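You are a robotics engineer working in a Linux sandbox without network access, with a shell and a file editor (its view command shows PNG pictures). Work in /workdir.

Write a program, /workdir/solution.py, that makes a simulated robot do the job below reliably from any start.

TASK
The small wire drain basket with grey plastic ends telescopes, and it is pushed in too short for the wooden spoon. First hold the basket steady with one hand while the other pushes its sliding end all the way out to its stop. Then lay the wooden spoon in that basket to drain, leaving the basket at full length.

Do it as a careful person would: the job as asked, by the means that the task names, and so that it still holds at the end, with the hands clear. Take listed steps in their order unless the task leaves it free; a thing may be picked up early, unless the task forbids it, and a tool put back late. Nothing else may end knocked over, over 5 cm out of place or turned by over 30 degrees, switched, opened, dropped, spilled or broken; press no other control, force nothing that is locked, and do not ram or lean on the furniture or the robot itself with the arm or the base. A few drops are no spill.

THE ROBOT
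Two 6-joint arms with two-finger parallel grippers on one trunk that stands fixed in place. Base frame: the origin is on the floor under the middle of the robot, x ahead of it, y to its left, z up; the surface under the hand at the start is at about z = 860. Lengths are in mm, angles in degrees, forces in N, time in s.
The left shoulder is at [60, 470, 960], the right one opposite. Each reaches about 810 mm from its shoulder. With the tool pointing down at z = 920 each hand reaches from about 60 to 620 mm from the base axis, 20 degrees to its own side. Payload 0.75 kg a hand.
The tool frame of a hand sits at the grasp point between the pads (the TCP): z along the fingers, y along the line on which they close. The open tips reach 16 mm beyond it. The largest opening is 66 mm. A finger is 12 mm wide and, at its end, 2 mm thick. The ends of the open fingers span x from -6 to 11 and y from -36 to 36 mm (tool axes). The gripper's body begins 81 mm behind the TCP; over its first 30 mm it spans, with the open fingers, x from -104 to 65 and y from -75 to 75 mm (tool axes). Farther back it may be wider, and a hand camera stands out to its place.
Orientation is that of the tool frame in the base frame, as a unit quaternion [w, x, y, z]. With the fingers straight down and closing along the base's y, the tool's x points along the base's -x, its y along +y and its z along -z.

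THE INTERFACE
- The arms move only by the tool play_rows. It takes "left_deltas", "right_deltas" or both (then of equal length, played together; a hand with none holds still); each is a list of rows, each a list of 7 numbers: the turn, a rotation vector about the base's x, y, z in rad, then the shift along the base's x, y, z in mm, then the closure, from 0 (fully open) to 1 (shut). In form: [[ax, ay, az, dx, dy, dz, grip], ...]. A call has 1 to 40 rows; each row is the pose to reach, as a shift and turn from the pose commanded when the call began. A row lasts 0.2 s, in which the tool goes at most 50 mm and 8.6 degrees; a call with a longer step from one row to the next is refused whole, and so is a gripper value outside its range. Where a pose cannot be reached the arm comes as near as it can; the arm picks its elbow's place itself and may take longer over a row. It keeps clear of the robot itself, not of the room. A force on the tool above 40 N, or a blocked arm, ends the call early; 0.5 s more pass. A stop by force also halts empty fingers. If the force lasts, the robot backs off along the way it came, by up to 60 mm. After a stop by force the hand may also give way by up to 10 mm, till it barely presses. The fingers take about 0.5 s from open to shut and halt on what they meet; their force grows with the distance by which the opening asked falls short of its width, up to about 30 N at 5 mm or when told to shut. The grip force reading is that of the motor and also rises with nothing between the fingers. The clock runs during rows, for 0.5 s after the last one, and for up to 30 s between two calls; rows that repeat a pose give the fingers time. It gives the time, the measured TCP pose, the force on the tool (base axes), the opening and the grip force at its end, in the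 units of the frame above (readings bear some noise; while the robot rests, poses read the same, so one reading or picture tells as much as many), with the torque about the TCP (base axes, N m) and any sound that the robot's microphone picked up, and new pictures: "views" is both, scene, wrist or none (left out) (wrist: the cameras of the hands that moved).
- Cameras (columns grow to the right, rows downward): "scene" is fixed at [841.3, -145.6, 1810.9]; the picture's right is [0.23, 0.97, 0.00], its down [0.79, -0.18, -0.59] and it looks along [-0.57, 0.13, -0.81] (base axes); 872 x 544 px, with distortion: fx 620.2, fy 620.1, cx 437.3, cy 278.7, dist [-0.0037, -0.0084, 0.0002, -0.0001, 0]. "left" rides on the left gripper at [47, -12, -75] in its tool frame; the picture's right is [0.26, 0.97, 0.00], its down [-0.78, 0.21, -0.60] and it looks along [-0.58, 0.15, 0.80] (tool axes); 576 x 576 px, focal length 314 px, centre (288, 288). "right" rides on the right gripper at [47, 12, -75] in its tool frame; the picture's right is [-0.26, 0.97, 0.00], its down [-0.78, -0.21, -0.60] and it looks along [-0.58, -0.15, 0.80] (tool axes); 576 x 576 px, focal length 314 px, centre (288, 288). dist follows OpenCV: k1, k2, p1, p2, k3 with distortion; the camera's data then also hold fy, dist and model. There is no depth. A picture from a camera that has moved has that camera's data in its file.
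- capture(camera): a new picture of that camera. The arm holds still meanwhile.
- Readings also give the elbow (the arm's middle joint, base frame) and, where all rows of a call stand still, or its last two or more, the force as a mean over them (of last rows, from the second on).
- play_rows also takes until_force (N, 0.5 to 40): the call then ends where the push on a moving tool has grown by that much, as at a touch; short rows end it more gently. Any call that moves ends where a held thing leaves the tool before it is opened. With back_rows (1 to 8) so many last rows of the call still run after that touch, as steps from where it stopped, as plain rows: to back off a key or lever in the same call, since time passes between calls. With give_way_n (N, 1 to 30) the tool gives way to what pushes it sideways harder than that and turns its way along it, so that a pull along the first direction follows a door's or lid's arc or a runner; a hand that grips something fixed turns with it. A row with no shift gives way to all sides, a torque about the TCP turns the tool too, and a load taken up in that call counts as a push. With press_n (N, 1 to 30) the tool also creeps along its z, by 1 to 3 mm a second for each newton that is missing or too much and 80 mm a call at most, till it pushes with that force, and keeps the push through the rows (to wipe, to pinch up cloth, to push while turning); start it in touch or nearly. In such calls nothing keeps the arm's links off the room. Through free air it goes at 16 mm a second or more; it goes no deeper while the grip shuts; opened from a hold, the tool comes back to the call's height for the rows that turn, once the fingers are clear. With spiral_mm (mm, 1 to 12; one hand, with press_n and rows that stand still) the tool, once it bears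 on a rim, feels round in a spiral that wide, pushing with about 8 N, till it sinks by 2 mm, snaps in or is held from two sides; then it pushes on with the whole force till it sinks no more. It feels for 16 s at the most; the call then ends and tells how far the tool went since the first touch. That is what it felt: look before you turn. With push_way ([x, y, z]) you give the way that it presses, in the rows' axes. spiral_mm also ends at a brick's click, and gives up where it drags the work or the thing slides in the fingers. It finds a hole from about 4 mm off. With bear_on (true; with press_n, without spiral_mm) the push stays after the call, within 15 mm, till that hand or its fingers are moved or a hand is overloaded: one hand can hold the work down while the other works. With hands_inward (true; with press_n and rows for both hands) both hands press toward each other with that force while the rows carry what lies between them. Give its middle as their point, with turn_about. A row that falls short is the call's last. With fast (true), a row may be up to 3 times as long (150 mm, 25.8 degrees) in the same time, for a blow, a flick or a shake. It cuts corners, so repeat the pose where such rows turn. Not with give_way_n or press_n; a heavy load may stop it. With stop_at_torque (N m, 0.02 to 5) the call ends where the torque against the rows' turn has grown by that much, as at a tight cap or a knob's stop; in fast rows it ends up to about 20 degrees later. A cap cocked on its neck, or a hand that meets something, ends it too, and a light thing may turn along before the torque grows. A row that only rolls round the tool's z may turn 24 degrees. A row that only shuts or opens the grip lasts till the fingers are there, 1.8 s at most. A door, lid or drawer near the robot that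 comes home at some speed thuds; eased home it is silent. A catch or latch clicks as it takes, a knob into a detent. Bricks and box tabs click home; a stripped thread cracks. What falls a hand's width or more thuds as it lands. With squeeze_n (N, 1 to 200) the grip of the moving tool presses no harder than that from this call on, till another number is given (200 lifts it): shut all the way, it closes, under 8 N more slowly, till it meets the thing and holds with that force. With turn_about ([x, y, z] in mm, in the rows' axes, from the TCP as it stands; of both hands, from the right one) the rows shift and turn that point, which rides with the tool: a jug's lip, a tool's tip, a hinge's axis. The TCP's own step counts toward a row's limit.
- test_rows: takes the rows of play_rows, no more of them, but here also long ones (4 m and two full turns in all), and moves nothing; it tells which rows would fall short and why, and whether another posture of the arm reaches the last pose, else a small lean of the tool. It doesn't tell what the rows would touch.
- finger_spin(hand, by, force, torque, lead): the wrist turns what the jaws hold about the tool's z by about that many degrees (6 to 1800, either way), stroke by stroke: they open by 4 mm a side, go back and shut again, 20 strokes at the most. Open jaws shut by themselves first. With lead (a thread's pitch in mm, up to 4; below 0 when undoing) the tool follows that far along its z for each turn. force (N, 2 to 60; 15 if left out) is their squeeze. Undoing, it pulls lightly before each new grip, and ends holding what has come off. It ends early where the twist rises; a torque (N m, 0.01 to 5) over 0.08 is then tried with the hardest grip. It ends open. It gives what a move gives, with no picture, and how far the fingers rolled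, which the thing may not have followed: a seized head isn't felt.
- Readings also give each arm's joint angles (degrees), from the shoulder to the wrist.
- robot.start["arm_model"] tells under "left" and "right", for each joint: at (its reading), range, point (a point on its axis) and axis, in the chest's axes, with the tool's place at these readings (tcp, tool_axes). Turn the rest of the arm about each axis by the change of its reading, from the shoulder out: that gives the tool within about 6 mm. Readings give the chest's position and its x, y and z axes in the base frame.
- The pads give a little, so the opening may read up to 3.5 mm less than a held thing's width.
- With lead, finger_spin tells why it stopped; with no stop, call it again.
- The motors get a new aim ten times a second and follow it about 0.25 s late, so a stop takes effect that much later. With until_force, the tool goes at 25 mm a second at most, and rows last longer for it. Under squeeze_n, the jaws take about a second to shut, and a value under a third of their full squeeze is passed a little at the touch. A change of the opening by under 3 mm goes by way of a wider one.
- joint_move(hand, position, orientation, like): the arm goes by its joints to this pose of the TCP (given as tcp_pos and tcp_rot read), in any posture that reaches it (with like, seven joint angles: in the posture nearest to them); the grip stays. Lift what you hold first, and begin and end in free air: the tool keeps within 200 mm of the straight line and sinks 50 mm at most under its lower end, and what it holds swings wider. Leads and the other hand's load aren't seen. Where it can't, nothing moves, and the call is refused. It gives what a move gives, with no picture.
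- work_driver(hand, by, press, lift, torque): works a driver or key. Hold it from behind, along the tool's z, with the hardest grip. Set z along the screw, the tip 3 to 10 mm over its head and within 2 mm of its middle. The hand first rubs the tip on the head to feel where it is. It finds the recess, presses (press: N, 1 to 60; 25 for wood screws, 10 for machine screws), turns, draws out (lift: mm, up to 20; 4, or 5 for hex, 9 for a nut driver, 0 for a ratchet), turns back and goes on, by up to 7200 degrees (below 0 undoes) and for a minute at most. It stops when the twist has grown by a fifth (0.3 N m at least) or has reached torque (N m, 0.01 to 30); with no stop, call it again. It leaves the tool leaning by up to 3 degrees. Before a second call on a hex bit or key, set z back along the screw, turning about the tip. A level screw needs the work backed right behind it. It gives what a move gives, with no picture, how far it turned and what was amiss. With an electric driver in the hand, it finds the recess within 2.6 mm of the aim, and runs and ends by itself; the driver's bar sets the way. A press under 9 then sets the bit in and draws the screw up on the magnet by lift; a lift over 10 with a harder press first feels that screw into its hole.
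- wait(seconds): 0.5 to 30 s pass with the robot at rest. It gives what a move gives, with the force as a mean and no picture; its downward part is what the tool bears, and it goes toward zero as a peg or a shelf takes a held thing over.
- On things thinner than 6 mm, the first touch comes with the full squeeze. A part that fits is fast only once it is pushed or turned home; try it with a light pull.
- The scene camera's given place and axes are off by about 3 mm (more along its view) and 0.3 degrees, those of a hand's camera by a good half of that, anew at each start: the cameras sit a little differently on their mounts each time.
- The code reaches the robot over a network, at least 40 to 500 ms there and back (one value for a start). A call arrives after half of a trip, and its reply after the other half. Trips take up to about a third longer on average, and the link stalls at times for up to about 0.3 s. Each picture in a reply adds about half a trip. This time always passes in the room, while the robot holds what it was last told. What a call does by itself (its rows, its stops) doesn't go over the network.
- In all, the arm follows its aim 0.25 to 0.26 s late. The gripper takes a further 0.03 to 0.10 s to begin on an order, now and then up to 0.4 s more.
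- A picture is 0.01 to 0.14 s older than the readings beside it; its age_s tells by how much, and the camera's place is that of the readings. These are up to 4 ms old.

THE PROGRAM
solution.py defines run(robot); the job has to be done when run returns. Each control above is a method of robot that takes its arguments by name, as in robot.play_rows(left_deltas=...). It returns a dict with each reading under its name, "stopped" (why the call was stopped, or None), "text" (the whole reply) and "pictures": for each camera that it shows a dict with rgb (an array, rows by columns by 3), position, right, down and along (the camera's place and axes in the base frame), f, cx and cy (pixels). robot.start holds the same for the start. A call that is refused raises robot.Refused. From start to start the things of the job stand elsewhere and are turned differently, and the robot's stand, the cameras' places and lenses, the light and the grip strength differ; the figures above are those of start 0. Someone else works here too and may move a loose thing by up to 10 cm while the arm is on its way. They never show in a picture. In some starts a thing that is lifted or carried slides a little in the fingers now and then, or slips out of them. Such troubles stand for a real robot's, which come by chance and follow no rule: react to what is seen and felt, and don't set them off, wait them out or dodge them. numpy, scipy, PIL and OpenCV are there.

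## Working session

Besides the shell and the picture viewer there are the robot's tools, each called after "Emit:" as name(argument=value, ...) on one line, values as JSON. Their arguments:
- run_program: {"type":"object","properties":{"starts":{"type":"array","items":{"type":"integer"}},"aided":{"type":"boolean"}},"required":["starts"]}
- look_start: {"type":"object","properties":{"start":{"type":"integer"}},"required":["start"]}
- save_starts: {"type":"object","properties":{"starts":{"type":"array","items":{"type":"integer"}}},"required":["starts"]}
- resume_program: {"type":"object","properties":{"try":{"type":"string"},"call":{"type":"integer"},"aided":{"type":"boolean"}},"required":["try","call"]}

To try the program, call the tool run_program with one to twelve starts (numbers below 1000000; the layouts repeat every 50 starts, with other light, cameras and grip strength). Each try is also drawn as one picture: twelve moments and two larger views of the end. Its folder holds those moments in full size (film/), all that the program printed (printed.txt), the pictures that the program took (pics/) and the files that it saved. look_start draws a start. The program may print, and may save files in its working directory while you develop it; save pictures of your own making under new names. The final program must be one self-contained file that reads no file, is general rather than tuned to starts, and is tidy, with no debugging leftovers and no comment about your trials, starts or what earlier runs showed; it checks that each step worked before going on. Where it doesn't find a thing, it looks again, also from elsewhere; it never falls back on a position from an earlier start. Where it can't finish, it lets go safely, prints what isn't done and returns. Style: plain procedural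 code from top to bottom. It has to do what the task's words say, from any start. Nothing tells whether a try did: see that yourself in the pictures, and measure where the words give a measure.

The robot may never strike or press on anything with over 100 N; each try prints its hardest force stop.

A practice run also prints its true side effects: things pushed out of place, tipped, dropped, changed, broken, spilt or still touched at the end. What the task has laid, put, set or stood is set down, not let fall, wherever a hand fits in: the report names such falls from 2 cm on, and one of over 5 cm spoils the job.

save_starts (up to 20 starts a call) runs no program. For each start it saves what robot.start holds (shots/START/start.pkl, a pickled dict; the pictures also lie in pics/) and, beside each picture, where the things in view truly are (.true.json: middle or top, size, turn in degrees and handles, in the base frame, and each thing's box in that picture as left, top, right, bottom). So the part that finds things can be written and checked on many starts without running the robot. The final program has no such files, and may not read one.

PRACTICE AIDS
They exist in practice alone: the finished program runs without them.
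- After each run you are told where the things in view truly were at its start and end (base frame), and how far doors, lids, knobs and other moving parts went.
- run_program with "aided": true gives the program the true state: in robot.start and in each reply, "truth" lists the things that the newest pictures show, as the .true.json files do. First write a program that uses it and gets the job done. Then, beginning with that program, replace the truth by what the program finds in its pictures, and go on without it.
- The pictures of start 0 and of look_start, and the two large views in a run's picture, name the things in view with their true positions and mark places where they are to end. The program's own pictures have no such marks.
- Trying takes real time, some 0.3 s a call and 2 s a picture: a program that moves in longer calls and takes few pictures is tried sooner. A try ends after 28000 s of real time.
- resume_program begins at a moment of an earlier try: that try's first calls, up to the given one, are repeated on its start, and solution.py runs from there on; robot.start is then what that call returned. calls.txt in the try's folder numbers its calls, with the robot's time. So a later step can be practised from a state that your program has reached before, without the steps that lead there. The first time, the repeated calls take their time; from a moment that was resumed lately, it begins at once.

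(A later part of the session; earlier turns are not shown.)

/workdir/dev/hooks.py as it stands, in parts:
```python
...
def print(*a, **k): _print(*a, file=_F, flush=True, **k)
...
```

View /workdir/dev/final_films_a.png

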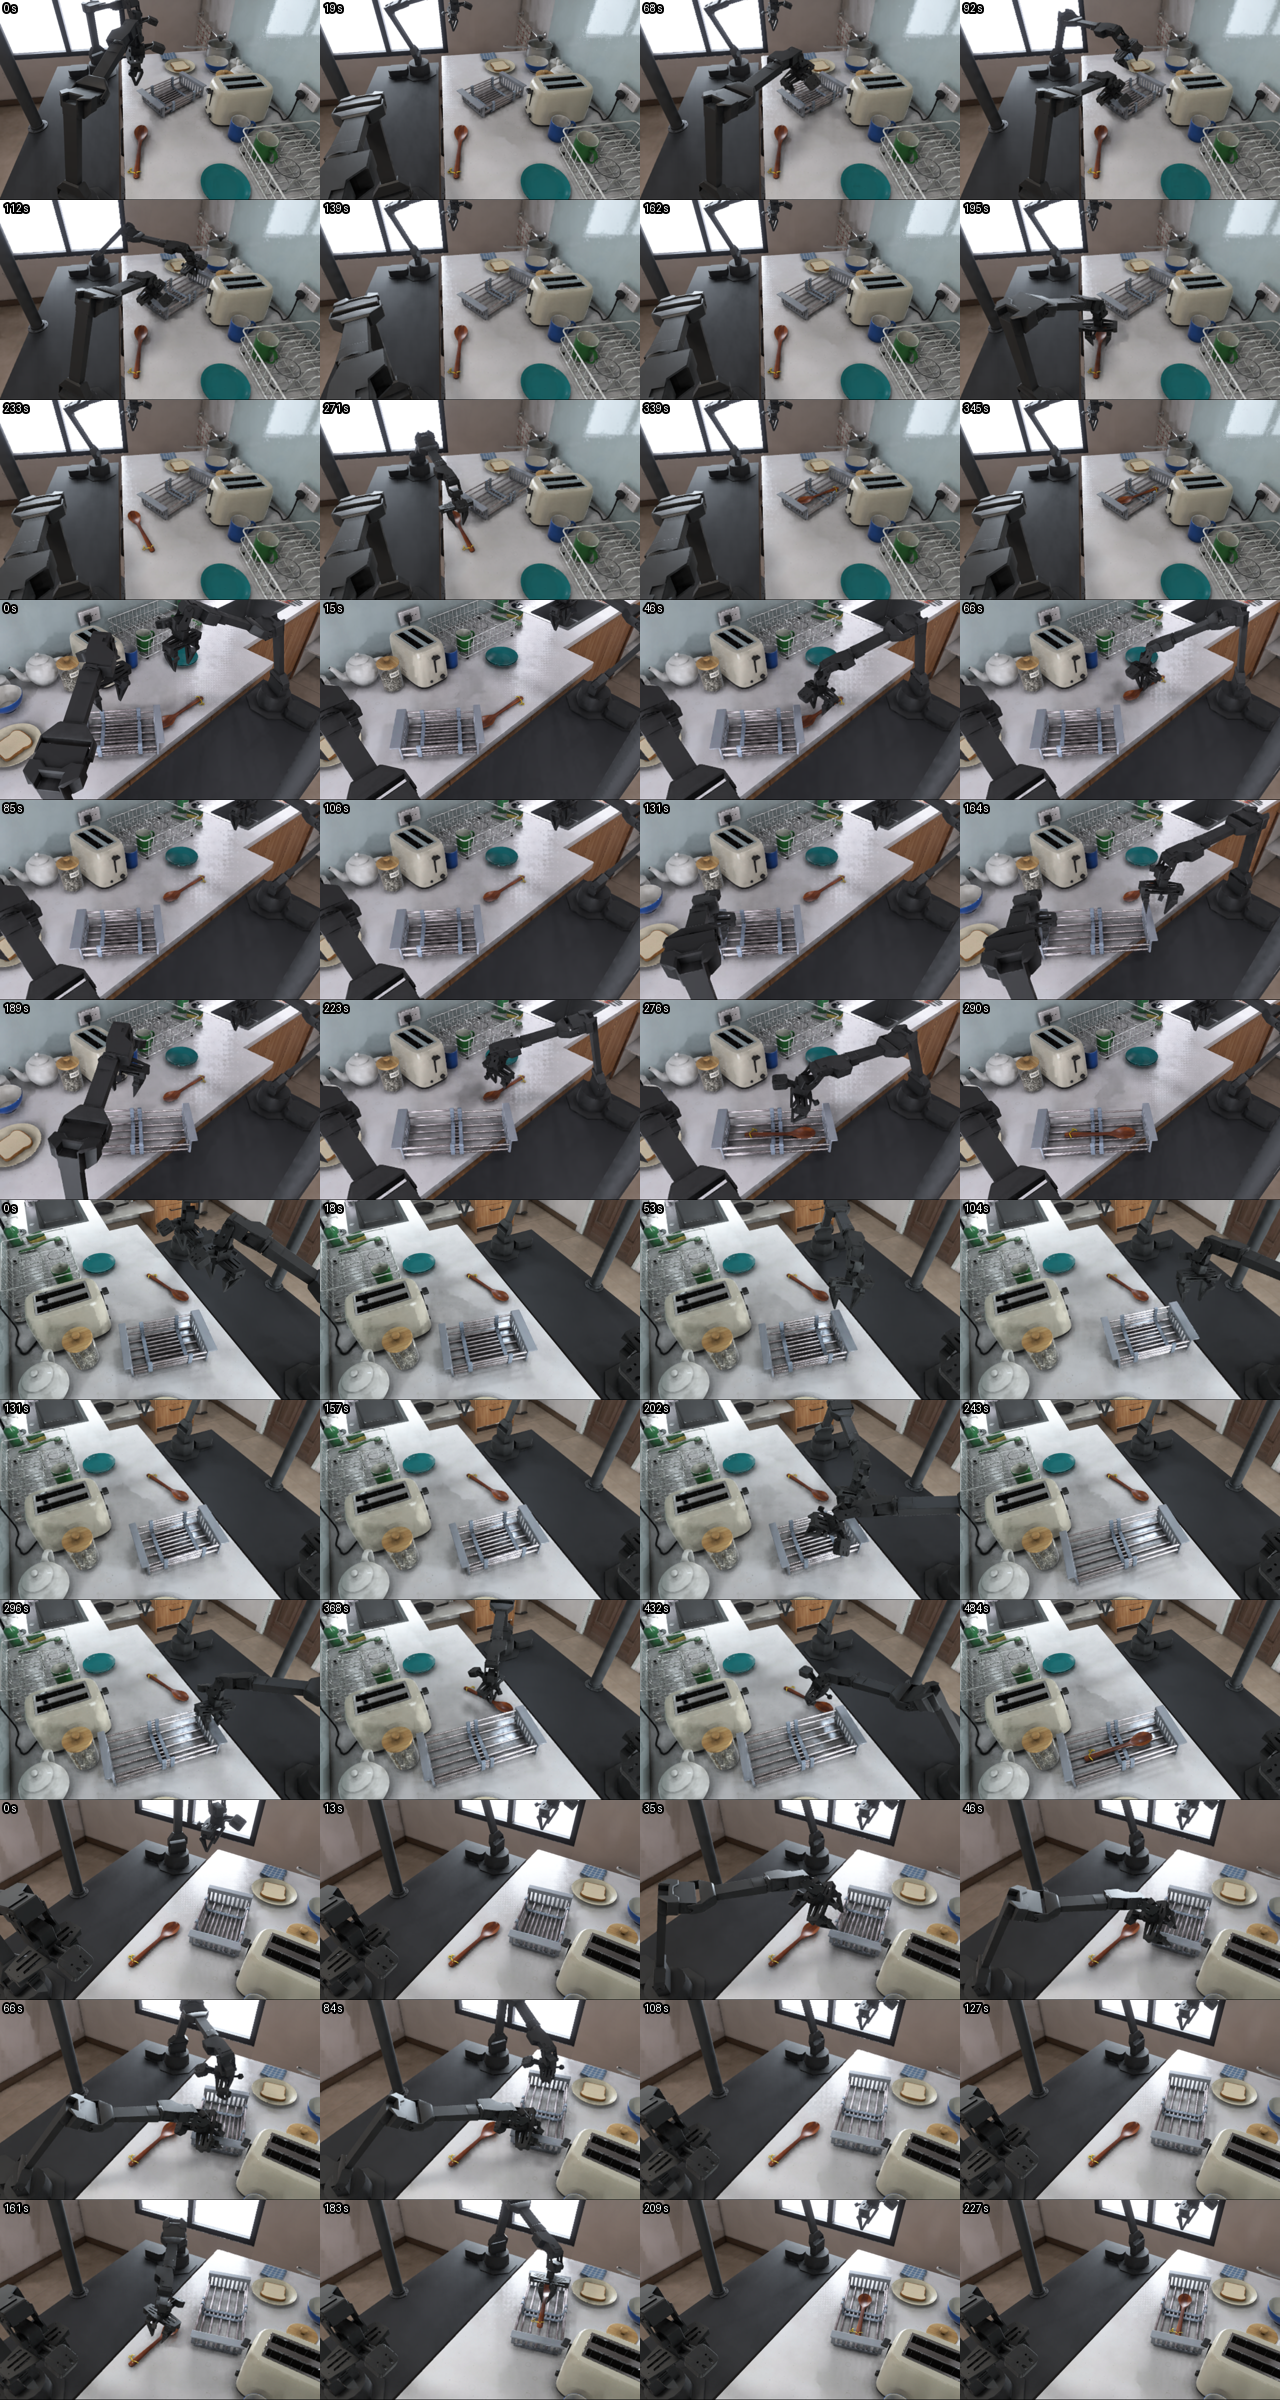

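View /workdir/dev/final_films_b.png

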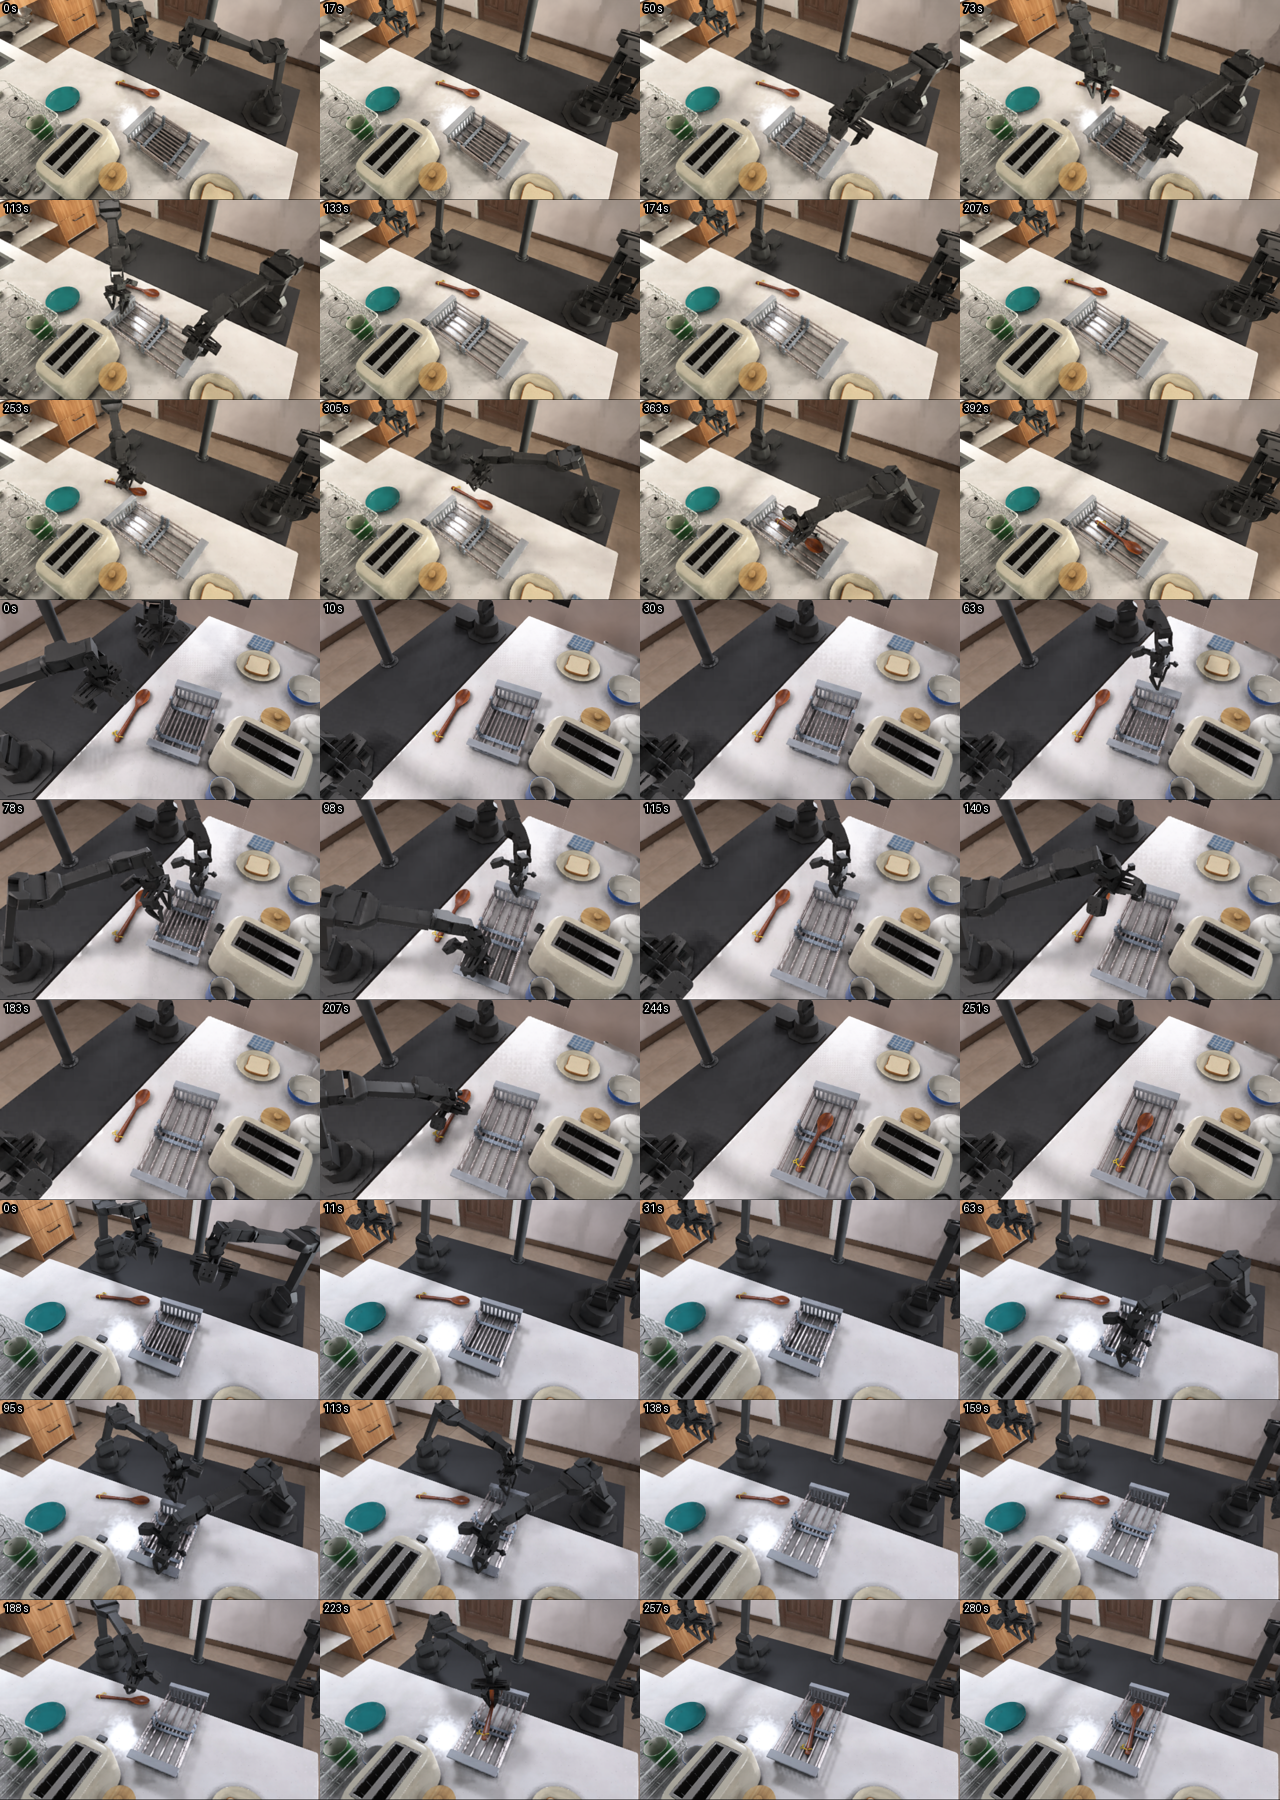

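```bash
cd /workdir && cat runs/040_start40/pics/139_right.json | head -c 1200; echo; python3 - <<'E'
from PIL import Image, ImageDraw
import glob,os
def sheet(s,first,name):
    fs=[f for f in sorted(glob.glob(f'runs/040_start{s}/pics/*.png')) if int(os.path.basename(f)[:3])>=first]
    n=len(fs); W=6; out=Image.new('RGB',(W*300,((n+W-1)//W)*260))
    for i,f in enumerate(fs):
        m=Image.open(f).convert('RGB'); m.thumbnail((300,260)) if 'scene' not in f else None
        if 'scene' in f: m=m.crop((100,60,700,544)); m.thumbnail((300,260))
        ImageDraw.Draw(m).text((3,3),os.path.basename(f),fill=(255,255,0))
        out.paste(m,((i%W)*300,(i//W)*260))
    out.save(f'dev/{name}.png'); print(s,n)
sheet(40,108,'fs40'); sheet(45,70,'fs45'); sheet(46,70,'fs46'); sheet(49,120,'fs49')
E
```

```text
{"position": [419.8, 16.2, 1024.9], "right": [0.997, 0.0173, 0.0748], "down": [-0.0042, -0.9606, 0.2781], "along": [0.0767, -0.2777, -0.9576], "f": 314.2, "cx": 288.0, "cy": 288.0, "age_s": 0.019}
40 15
45 28
46 17
49 20
```

View /workdir/dev/fs40.png

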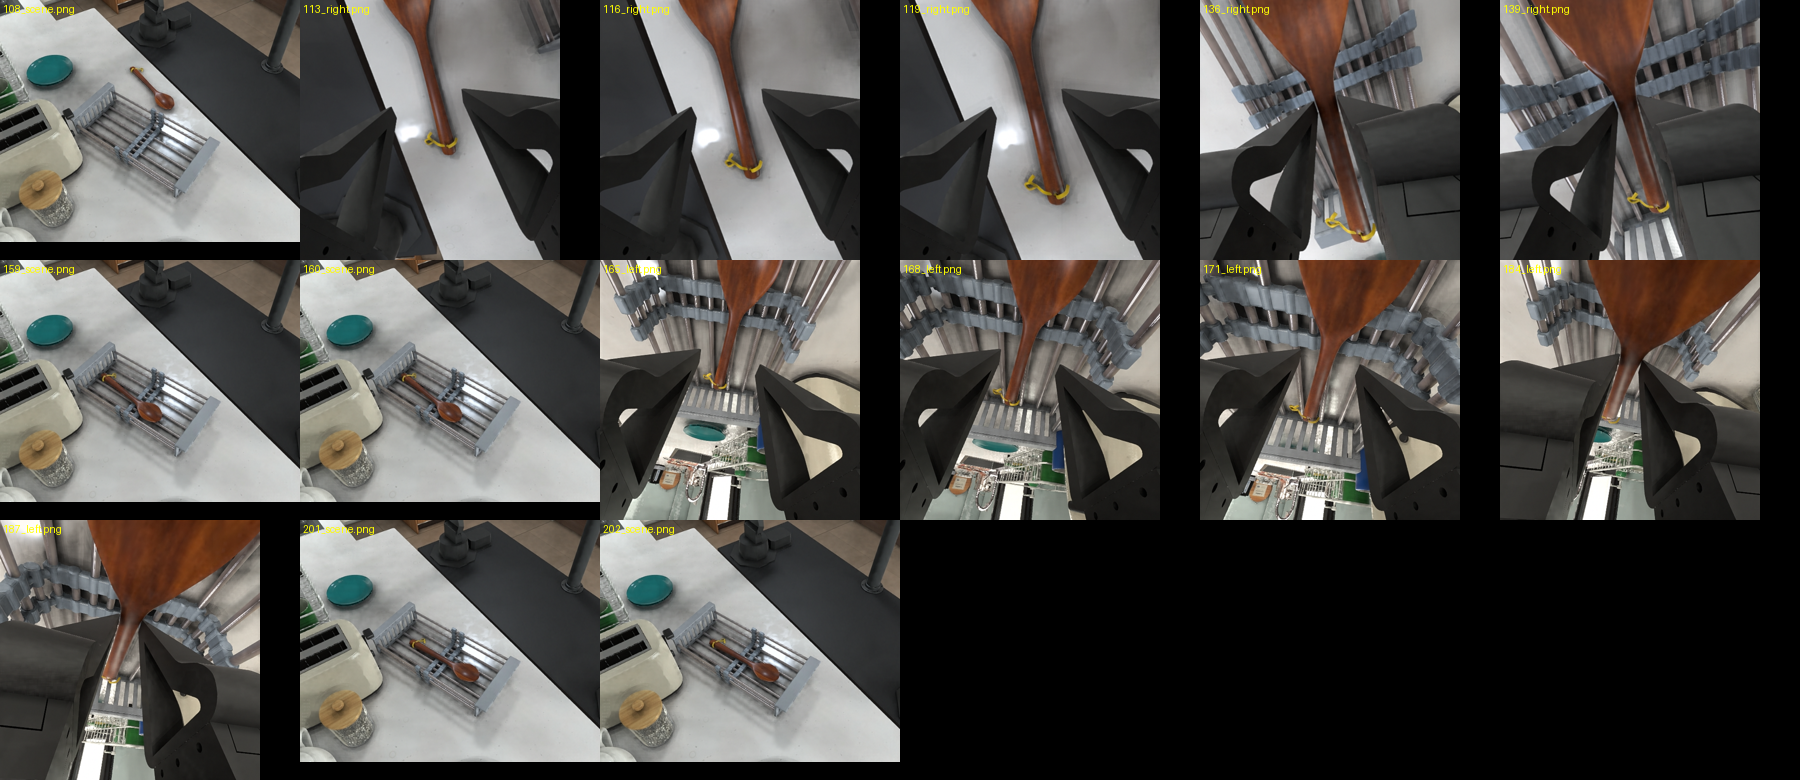

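View /workdir/dev/fs45.png

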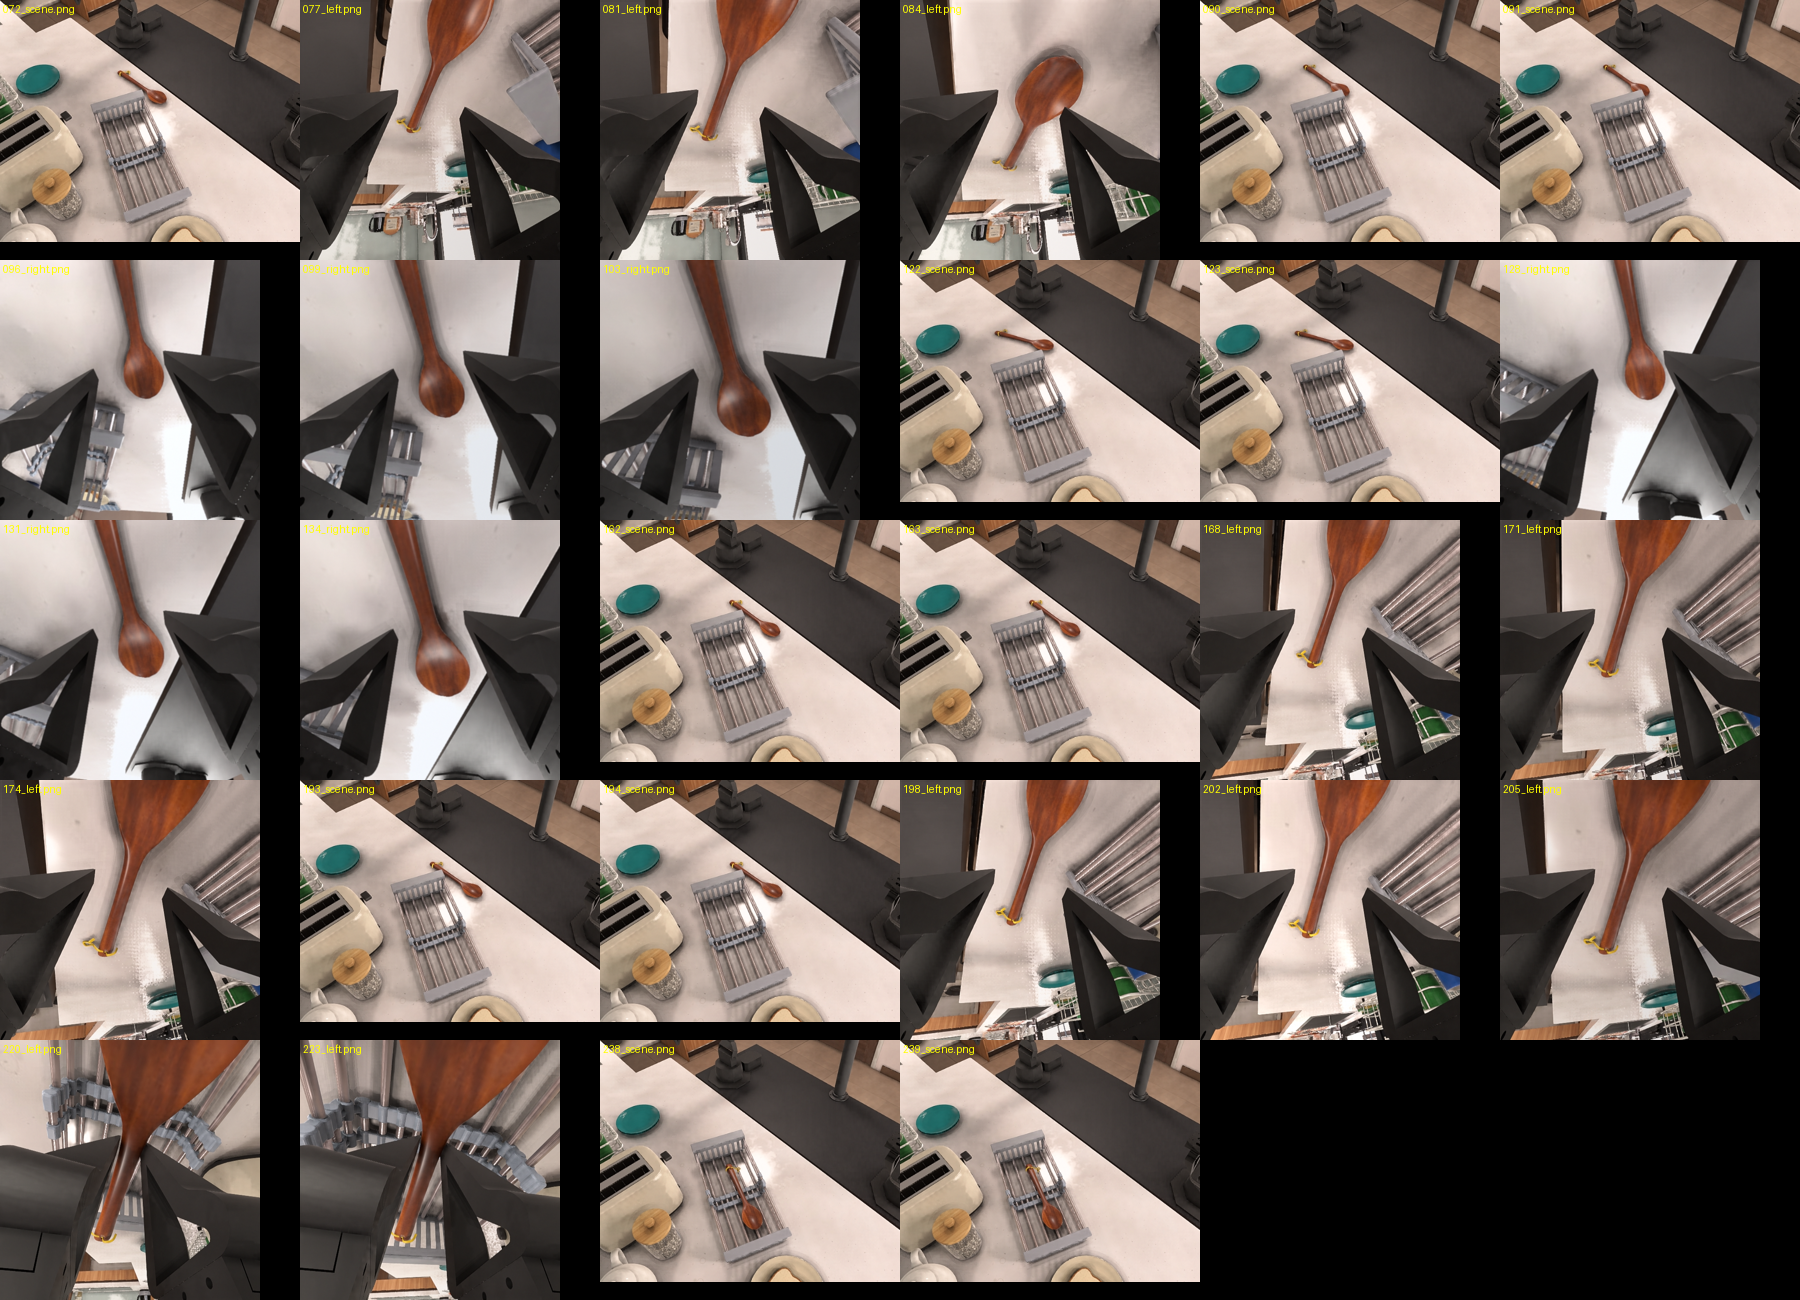

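```bash
cd /workdir && for s in 40 41 42 43 44 45 46 47 48 49; do echo "== $s"; python3 - $s <<'E'
import sys,glob,os
s=sys.argv[1]
pics=[os.path.basename(f)[4:-4] for f in sorted(glob.glob(f'runs/040_start{s}/pics/*.png'))][3:]
last=0;out=[];k=0
for l in open(f'runs/040_start{s}/calls.txt'):
    w=l.split()
    t=float(w[1])
    if w[3]=='capture':
        out.append({'scene':'S','left':'L','right':'R'}[pics[k]]); k+=1
    else: out.append('%.1f'%(t-last) + (' <'+' '.join(w[4:])+'>' if len(w)>4 else ''))
    last=t
txt=' '.join(out)
print(txt.replace(' S S ','\n  S S '))
E
done
```

```text
== 40
4.3 1.1 4.3 1.0
  S S 8.1 0.8 R 4.7 1.0 9.7 0.8 L 3.6 0.7 L 17.0 6.7 0.8
  S S 15.2 0.8 L 4.0 0.8 L 2.7 0.8 L 2.9 1.8 4.4 1.2 1.8 6.5 0.8
  S S 7.8 1.0 R 4.3 1.0 6.8 0.8 L 4.9 1.0 L 3.1 0.8 L 3.1 1.8 7.7 1.0 1.0 R 4.5 1.0 R 3.5 2.8 3.0 3.1 1.2 1.2 1.2 1.4 1.4 2.0 1.4 7.9 0.8 1.2 2.0 3.4 1.0 S 11.7 0.8 L 4.9 0.9 S 11.0 4.7 0.8 R 3.2 0.8 R 3.7 1.0 R 4.9 1.0 1.0 1.0 1.0 1.0 1.0 0.7 1.8 2.2 3.8 0.8 1.0 0.8 R 2.7 0.8 R 3.5 0.9 0.8 0.8 1.0 0.9 1.0 1.0 1.0 0.8 1.7 1.2 1.1 2.4 1.2 4.9 1.0
  S S 11.9 5.1 1.0 L 3.4 0.8 L 2.9 0.8 L 3.0 1.2 1.1 1.1 0.8 1.4 2.0 3.9 0.8 1.0 0.8 L 4.1 0.8 L 6.0 1.0 1.0 1.0 0.8 1.2 1.2 1.1 2.2 1.2 4.9 0.8 S S
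== 41
3.5 1.1 7.9 1.0
  S S 7.9 0.9 L 5.0 0.9 34.0 1.3 0.9 R 3.5 0.9 R 2.6 1.3 R 3.8 2.5 2.0 4.7 1.1 1.0 L 4.9 0.9 L 3.3 2.6 2.9 3.0 1.4 1.2 1.3 1.3 1.6 2.1 1.4 4.2 0.8 1.3 2.0 8.9 1.2 0.9 S 9.7 0.8 L 4.8 0.9 S 12.5 6.5 0.9 R 2.9 0.9 R 2.9 0.9 R 3.6 1.0 1.1 1.0 1.1 1.0 1.0 0.9 1.3 2.4 4.5 0.9 1.7 1.0 1.1 1.0 1.1 0.8 2.1 1.3 1.2 2.7 1.2 8.2 0.9
  S S 11.7 6.3 1.1 L 3.0 0.8 L 3.4 0.9 L 3.5 1.1 1.3 1.0 1.3 1.1 0.8 1.3 2.0 7.8 1.1 0.9 0.8 L 5.1 0.8 L 21.7 0.9 1.1 1.0 1.1 1.0 1.0 2.1 1.2 1.3 2.4 2.1 4.9 1.1 S S
== 42
3.4 1.1 4.4 0.9
  S S 12.3 4.8 0.9 R 3.4 0.9 R 3.4 1.1 R 3.9 1.1 1.1 1.0 1.1 1.1 0.9 1.3 2.3 4.3 1.0 1.7 1.1 1.1 1.1 1.1 1.0 1.0 1.9 1.3 2.1 2.7 2.1 4.4 0.9
  S S 8.9 0.9 L 5.5 0.9 9.7 0.9 L 3.6 0.9 L 2.7 0.9 L 3.4 2.3 5.7 1.1 R 4.1 0.9 R 3.7 2.3 2.9 2.9 1.3 1.3 1.3 1.3 1.7 2.1 4.9 0.9 1.7 2.1 2.9 0.9 S 11.1 0.9 L 4.2 0.9 S 11.9 4.5 0.9 R 2.9 0.9 R 2.6 0.9 R 3.6 1.1 1.1 1.1 1.1 1.1 0.9 1.2 2.1 8.8 0.9 1.1 0.9 R 4.8 0.9 R 6.4 1.0 1.1 1.1 1.1 0.9 1.7 1.3 1.7 2.5 1.7 6.2 0.9 S S
== 43
4.6 1.1 4.4 1.3
  S S 10.3 0.9 L 6.9 0.9 10.4 1.1 R 4.0 0.9 R 2.3 1.1 R 18.0 1.3 6.4 1.1
  S S 12.5 1.3 L 3.0 1.1 L 2.8 0.9 L 3.9 2.1 3.2 1.7 2.2 4.5 0.9
  S S 10.4 1.0 L 7.0 0.9 11.6 0.9 R 3.4 1.1 R 2.8 1.0 R 3.4 1.3 2.3 4.5 1.0 L 3.4 1.1 L 4.9 3.3 1.1 2.9 3.1 1.3 1.4 1.3 1.3 1.5 1.8 2.3 2.8 4.9 1.2 1.3 1.9 6.6 0.9 S 11.7 0.9 L 4.7 0.9 S 12.2 0.9 L 3.0 1.0 L 4.3 0.9 L 3.8 0.9 2.1 1.5 1.0 2.1 2.3 4.6 0.9
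  S S 11.6 3.9 0.9 R 3.3 1.1 R 3.6 1.0 R 3.8 1.1 1.2 1.1 1.1 1.1 1.2 0.9 1.3 2.2 4.0 0.9 1.7 1.1 1.1 1.1 1.2 1.1 0.9 1.3 1.3 1.3 2.8 1.3 4.5 0.9
  S S 11.3 6.6 0.9 1.0 0.9 L 4.3 0.9 L 4.1 1.2 L 4.8 1.1 1.2 1.1 1.1 1.1 0.9 1.5 2.2 6.3 1.1 1.2 0.9 L 4.4 0.9 L 4.3 1.2 1.1 1.1 1.1 0.9 2.2 1.3 2.1 2.6 2.1 5.0 0.9 S S
== 44
3.0 1.1 1.4 1.0
  S S 5.7 1.2 L 2.7 0.9 11.5 1.1 R 4.1 1.2 R 3.3 1.0 R 3.6 2.1 1.4 6.8 1.1 L 3.3 1.2 L 3.1 2.7 3.0 2.9 1.4 1.3 1.4 1.3 1.7 2.1 1.6 6.6 0.9 1.4 2.1 7.6 0.9 S 8.9 0.9 L 3.5 0.9 S 13.0 5.8 0.9 L 3.5 1.1 L 4.1 0.9 L 4.1 1.1 1.1 1.2 1.2 0.9 1.5 2.5 5.3 1.0 0.9 1.3 L 4.1 0.9 L 2.7 1.1 1.2 1.1 1.1 1.2 1.3 0.9 1.3 1.3 1.3 2.7 1.3 5.0 1.0
  S S 6.9 0.9 L 3.5 0.9
== 45
3.7 1.3 5.2 1.1
  S S 8.4 1.3 L 5.5 1.2 23.4 1.4 1.3 R 4.0 1.2 R 3.2 1.1 R 3.5 1.7 3.1 5.7 1.4 L 3.7 1.1 L 3.2 3.0 1.1 3.2 3.2 1.6 1.5 1.5 1.7 1.7 2.1 1.5 5.8 1.1 1.5 2.2 6.5 1.2 S 11.2 1.1 L 5.2 1.3 S 12.4 6.9 1.3 L 5.3 1.1 L 3.7 1.2 L 19.0 1.5 6.8 1.1
  S S 11.6 4.7 1.2 R 4.1 1.4 R 4.7 1.2 R 4.4 1.3 1.4 1.3 1.4 1.3 1.2 1.5 2.3 2.7 1.4 1.5 1.5 1.5 4.2 1.3
  S S 12.8 5.2 1.2 R 3.9 1.4 R 4.3 1.2 R 5.0 1.3 1.3 1.3 1.4 1.3 1.1 2.0 2.4 4.8 1.1 1.9 1.4 1.4 1.3 1.3 1.2 1.6 1.5 1.5 2.8 1.5 5.7 1.4
  S S 12.6 6.9 1.2 L 4.4 1.2 L 3.7 1.3 L 3.9 1.3 1.4 1.3 1.3 1.4 1.3 1.1 1.7 2.8 1.5 1.6 1.5 1.9 1.5 6.2 1.1
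  S S 12.1 6.6 1.3 L 4.1 1.4 L 4.2 1.2 L 3.8 1.3 1.3 1.4 1.3 1.3 1.1 1.5 2.4 5.2 1.2 1.3 1.1 L 4.2 1.0 L 6.1 1.3 1.6 1.3 1.3 1.1 2.3 1.6 1.6 2.7 1.5 5.1 1.3 S S
== 46
4.4 1.1 4.4 0.9
  S S 8.2 1.0 R 4.9 0.9 17.7 1.0 L 4.7 1.0 L 2.8 1.0 L 3.3 2.3 6.9 1.2 1.1 R 17.4 0.9 R 3.0 2.5 3.1 3.1 1.3 1.4 1.3 1.3 1.3 1.7 2.5 7.0 0.9 1.3 2.1 3.4 1.1 S 13.8 0.9 L 7.1 0.9 S 12.9 4.8 1.1 R 4.5 0.9 R 13.4 1.3 4.7 1.2
  S S 12.2 4.6 1.0 R 3.2 0.9 R 3.4 0.9 R 4.3 1.1 1.2 1.1 1.1 1.1 1.0 1.5 2.1 3.2 0.9 1.7 1.1 1.1 1.1 1.0 1.1 1.3 1.3 2.6 1.3 5.6 0.9
  S S 12.1 5.8 1.2 L 3.7 1.1 L 2.8 1.1 L 3.9 1.1 1.2 1.1 1.1 0.9 1.3 2.0 4.5 1.1 1.4 0.9 L 4.6 0.9 L 21.7 0.9 1.1 1.1 1.2 1.2 1.1 0.9 1.3 1.3 1.4 2.7 1.3 4.8 0.9 S S
== 47
4.8 0.7 3.2 0.8
  S S 8.4 0.8 R 4.4 0.8 25.4 0.8 L 2.9 0.8 L 2.7 0.8 L 3.8 1.9 7.7 1.0 1.0 R 3.9 0.8 R 3.6 2.4 0.8 0.8 2.8 3.0 1.1 1.2 1.2 1.2 1.6 2.0 1.3 7.7 0.8 1.6 2.0 6.6 0.8 S 12.9 0.8 R 4.7 0.8 S 13.2 4.4 0.8 R 3.3 0.8 R 2.9 0.8 R 4.0 1.0 1.0 1.0 0.9 0.8 1.7 2.0 4.4 0.8 1.0 0.8 R 4.4 0.8 R 4.2 0.8 0.9 1.0 1.0 1.0 0.8 1.2 1.2 1.1 2.4 1.2 4.4 0.8 S S
== 48
3.7 1.3 4.6 1.1
  S S 8.1 1.2 L 4.9 1.1 17.5 1.3 L 5.1 1.2 L 3.3 1.1 L 4.0 1.9 6.3 1.3 1.3 R 17.2 1.1 R 3.9 2.7 3.1 3.3 1.5 1.6 1.5 1.5 1.9 2.4 7.5 1.1 2.0 2.3 4.7 1.1 S 11.3 1.4 L 5.0 1.4 S 12.6 5.1 1.1 R 4.5 1.3 R 4.3 1.1 R 5.1 1.3 1.4 1.2 1.4 1.3 1.1 1.5 2.3 7.4 1.1 1.5 1.4 R 3.4 1.2 R 3.8 1.3 1.3 1.4 1.3 1.2 1.3 1.7 1.4 2.5 1.5 8.0 1.1
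  S S 8.6 1.0 L 5.1 1.3
== 49
7.2 0.8 4.5 0.9
  S S 12.8 1.1 0.8 L 8.8 1.3 0.8 14.6 1.0 0.9 R 4.4 1.1 R 2.7 0.8 R 3.5 1.7 1.9 1.0 0.9 0.8 7.5 0.9 L 4.7 1.1 L 3.9 3.1 2.8 3.0 2.0 1.7 1.2 1.7 2.3 1.5 8.7 0.9 1.2 2.1 1.1 1.3 1.9 0.8 1.1 1.1 1.0 8.8 1.4 0.9
  S S 17.3 2.0 0.9 R 4.4 1.1 R 3.8 0.9 R 4.2 1.3 3.3 1.0 8.6 1.0 L 4.8 0.9 L 4.5 2.9 1.9 1.4 1.5 1.2 1.3 1.2 1.7 2.2 1.5 8.7 1.0 0.9 1.6 2.3 8.7 1.7 0.8 S 14.1 1.0 0.9 L 8.8 1.1 1.1 S 12.9 8.8 2.8 0.9 L 3.8 0.8 L 4.0 0.8 L 17.8 1.2 8.8 2.6 0.9
  S S 12.5 4.2 1.1 R 3.6 0.8 R 3.2 0.8 R 3.7 1.1 1.0 1.1 1.0 1.1 0.8 1.2 2.1 3.5 0.8 1.7 1.0 1.1 1.0 1.1 1.0 0.9 1.6 1.3 1.4 2.8 1.2 5.1 0.9
  S S 11.4 8.8 2.0 1.1 0.8 L 3.7 0.8 L 2.4 1.1 0.8 L 3.9 0.8 1.1 1.0 1.1 1.0 0.9 1.2 2.0 4.4 1.0 1.1 0.8 L 4.0 1.1 L 5.8 0.9 1.0 1.0 1.1 1.0 1.1 0.8 1.3 1.2 1.3 2.4 1.3 7.5 1.0 S S
```

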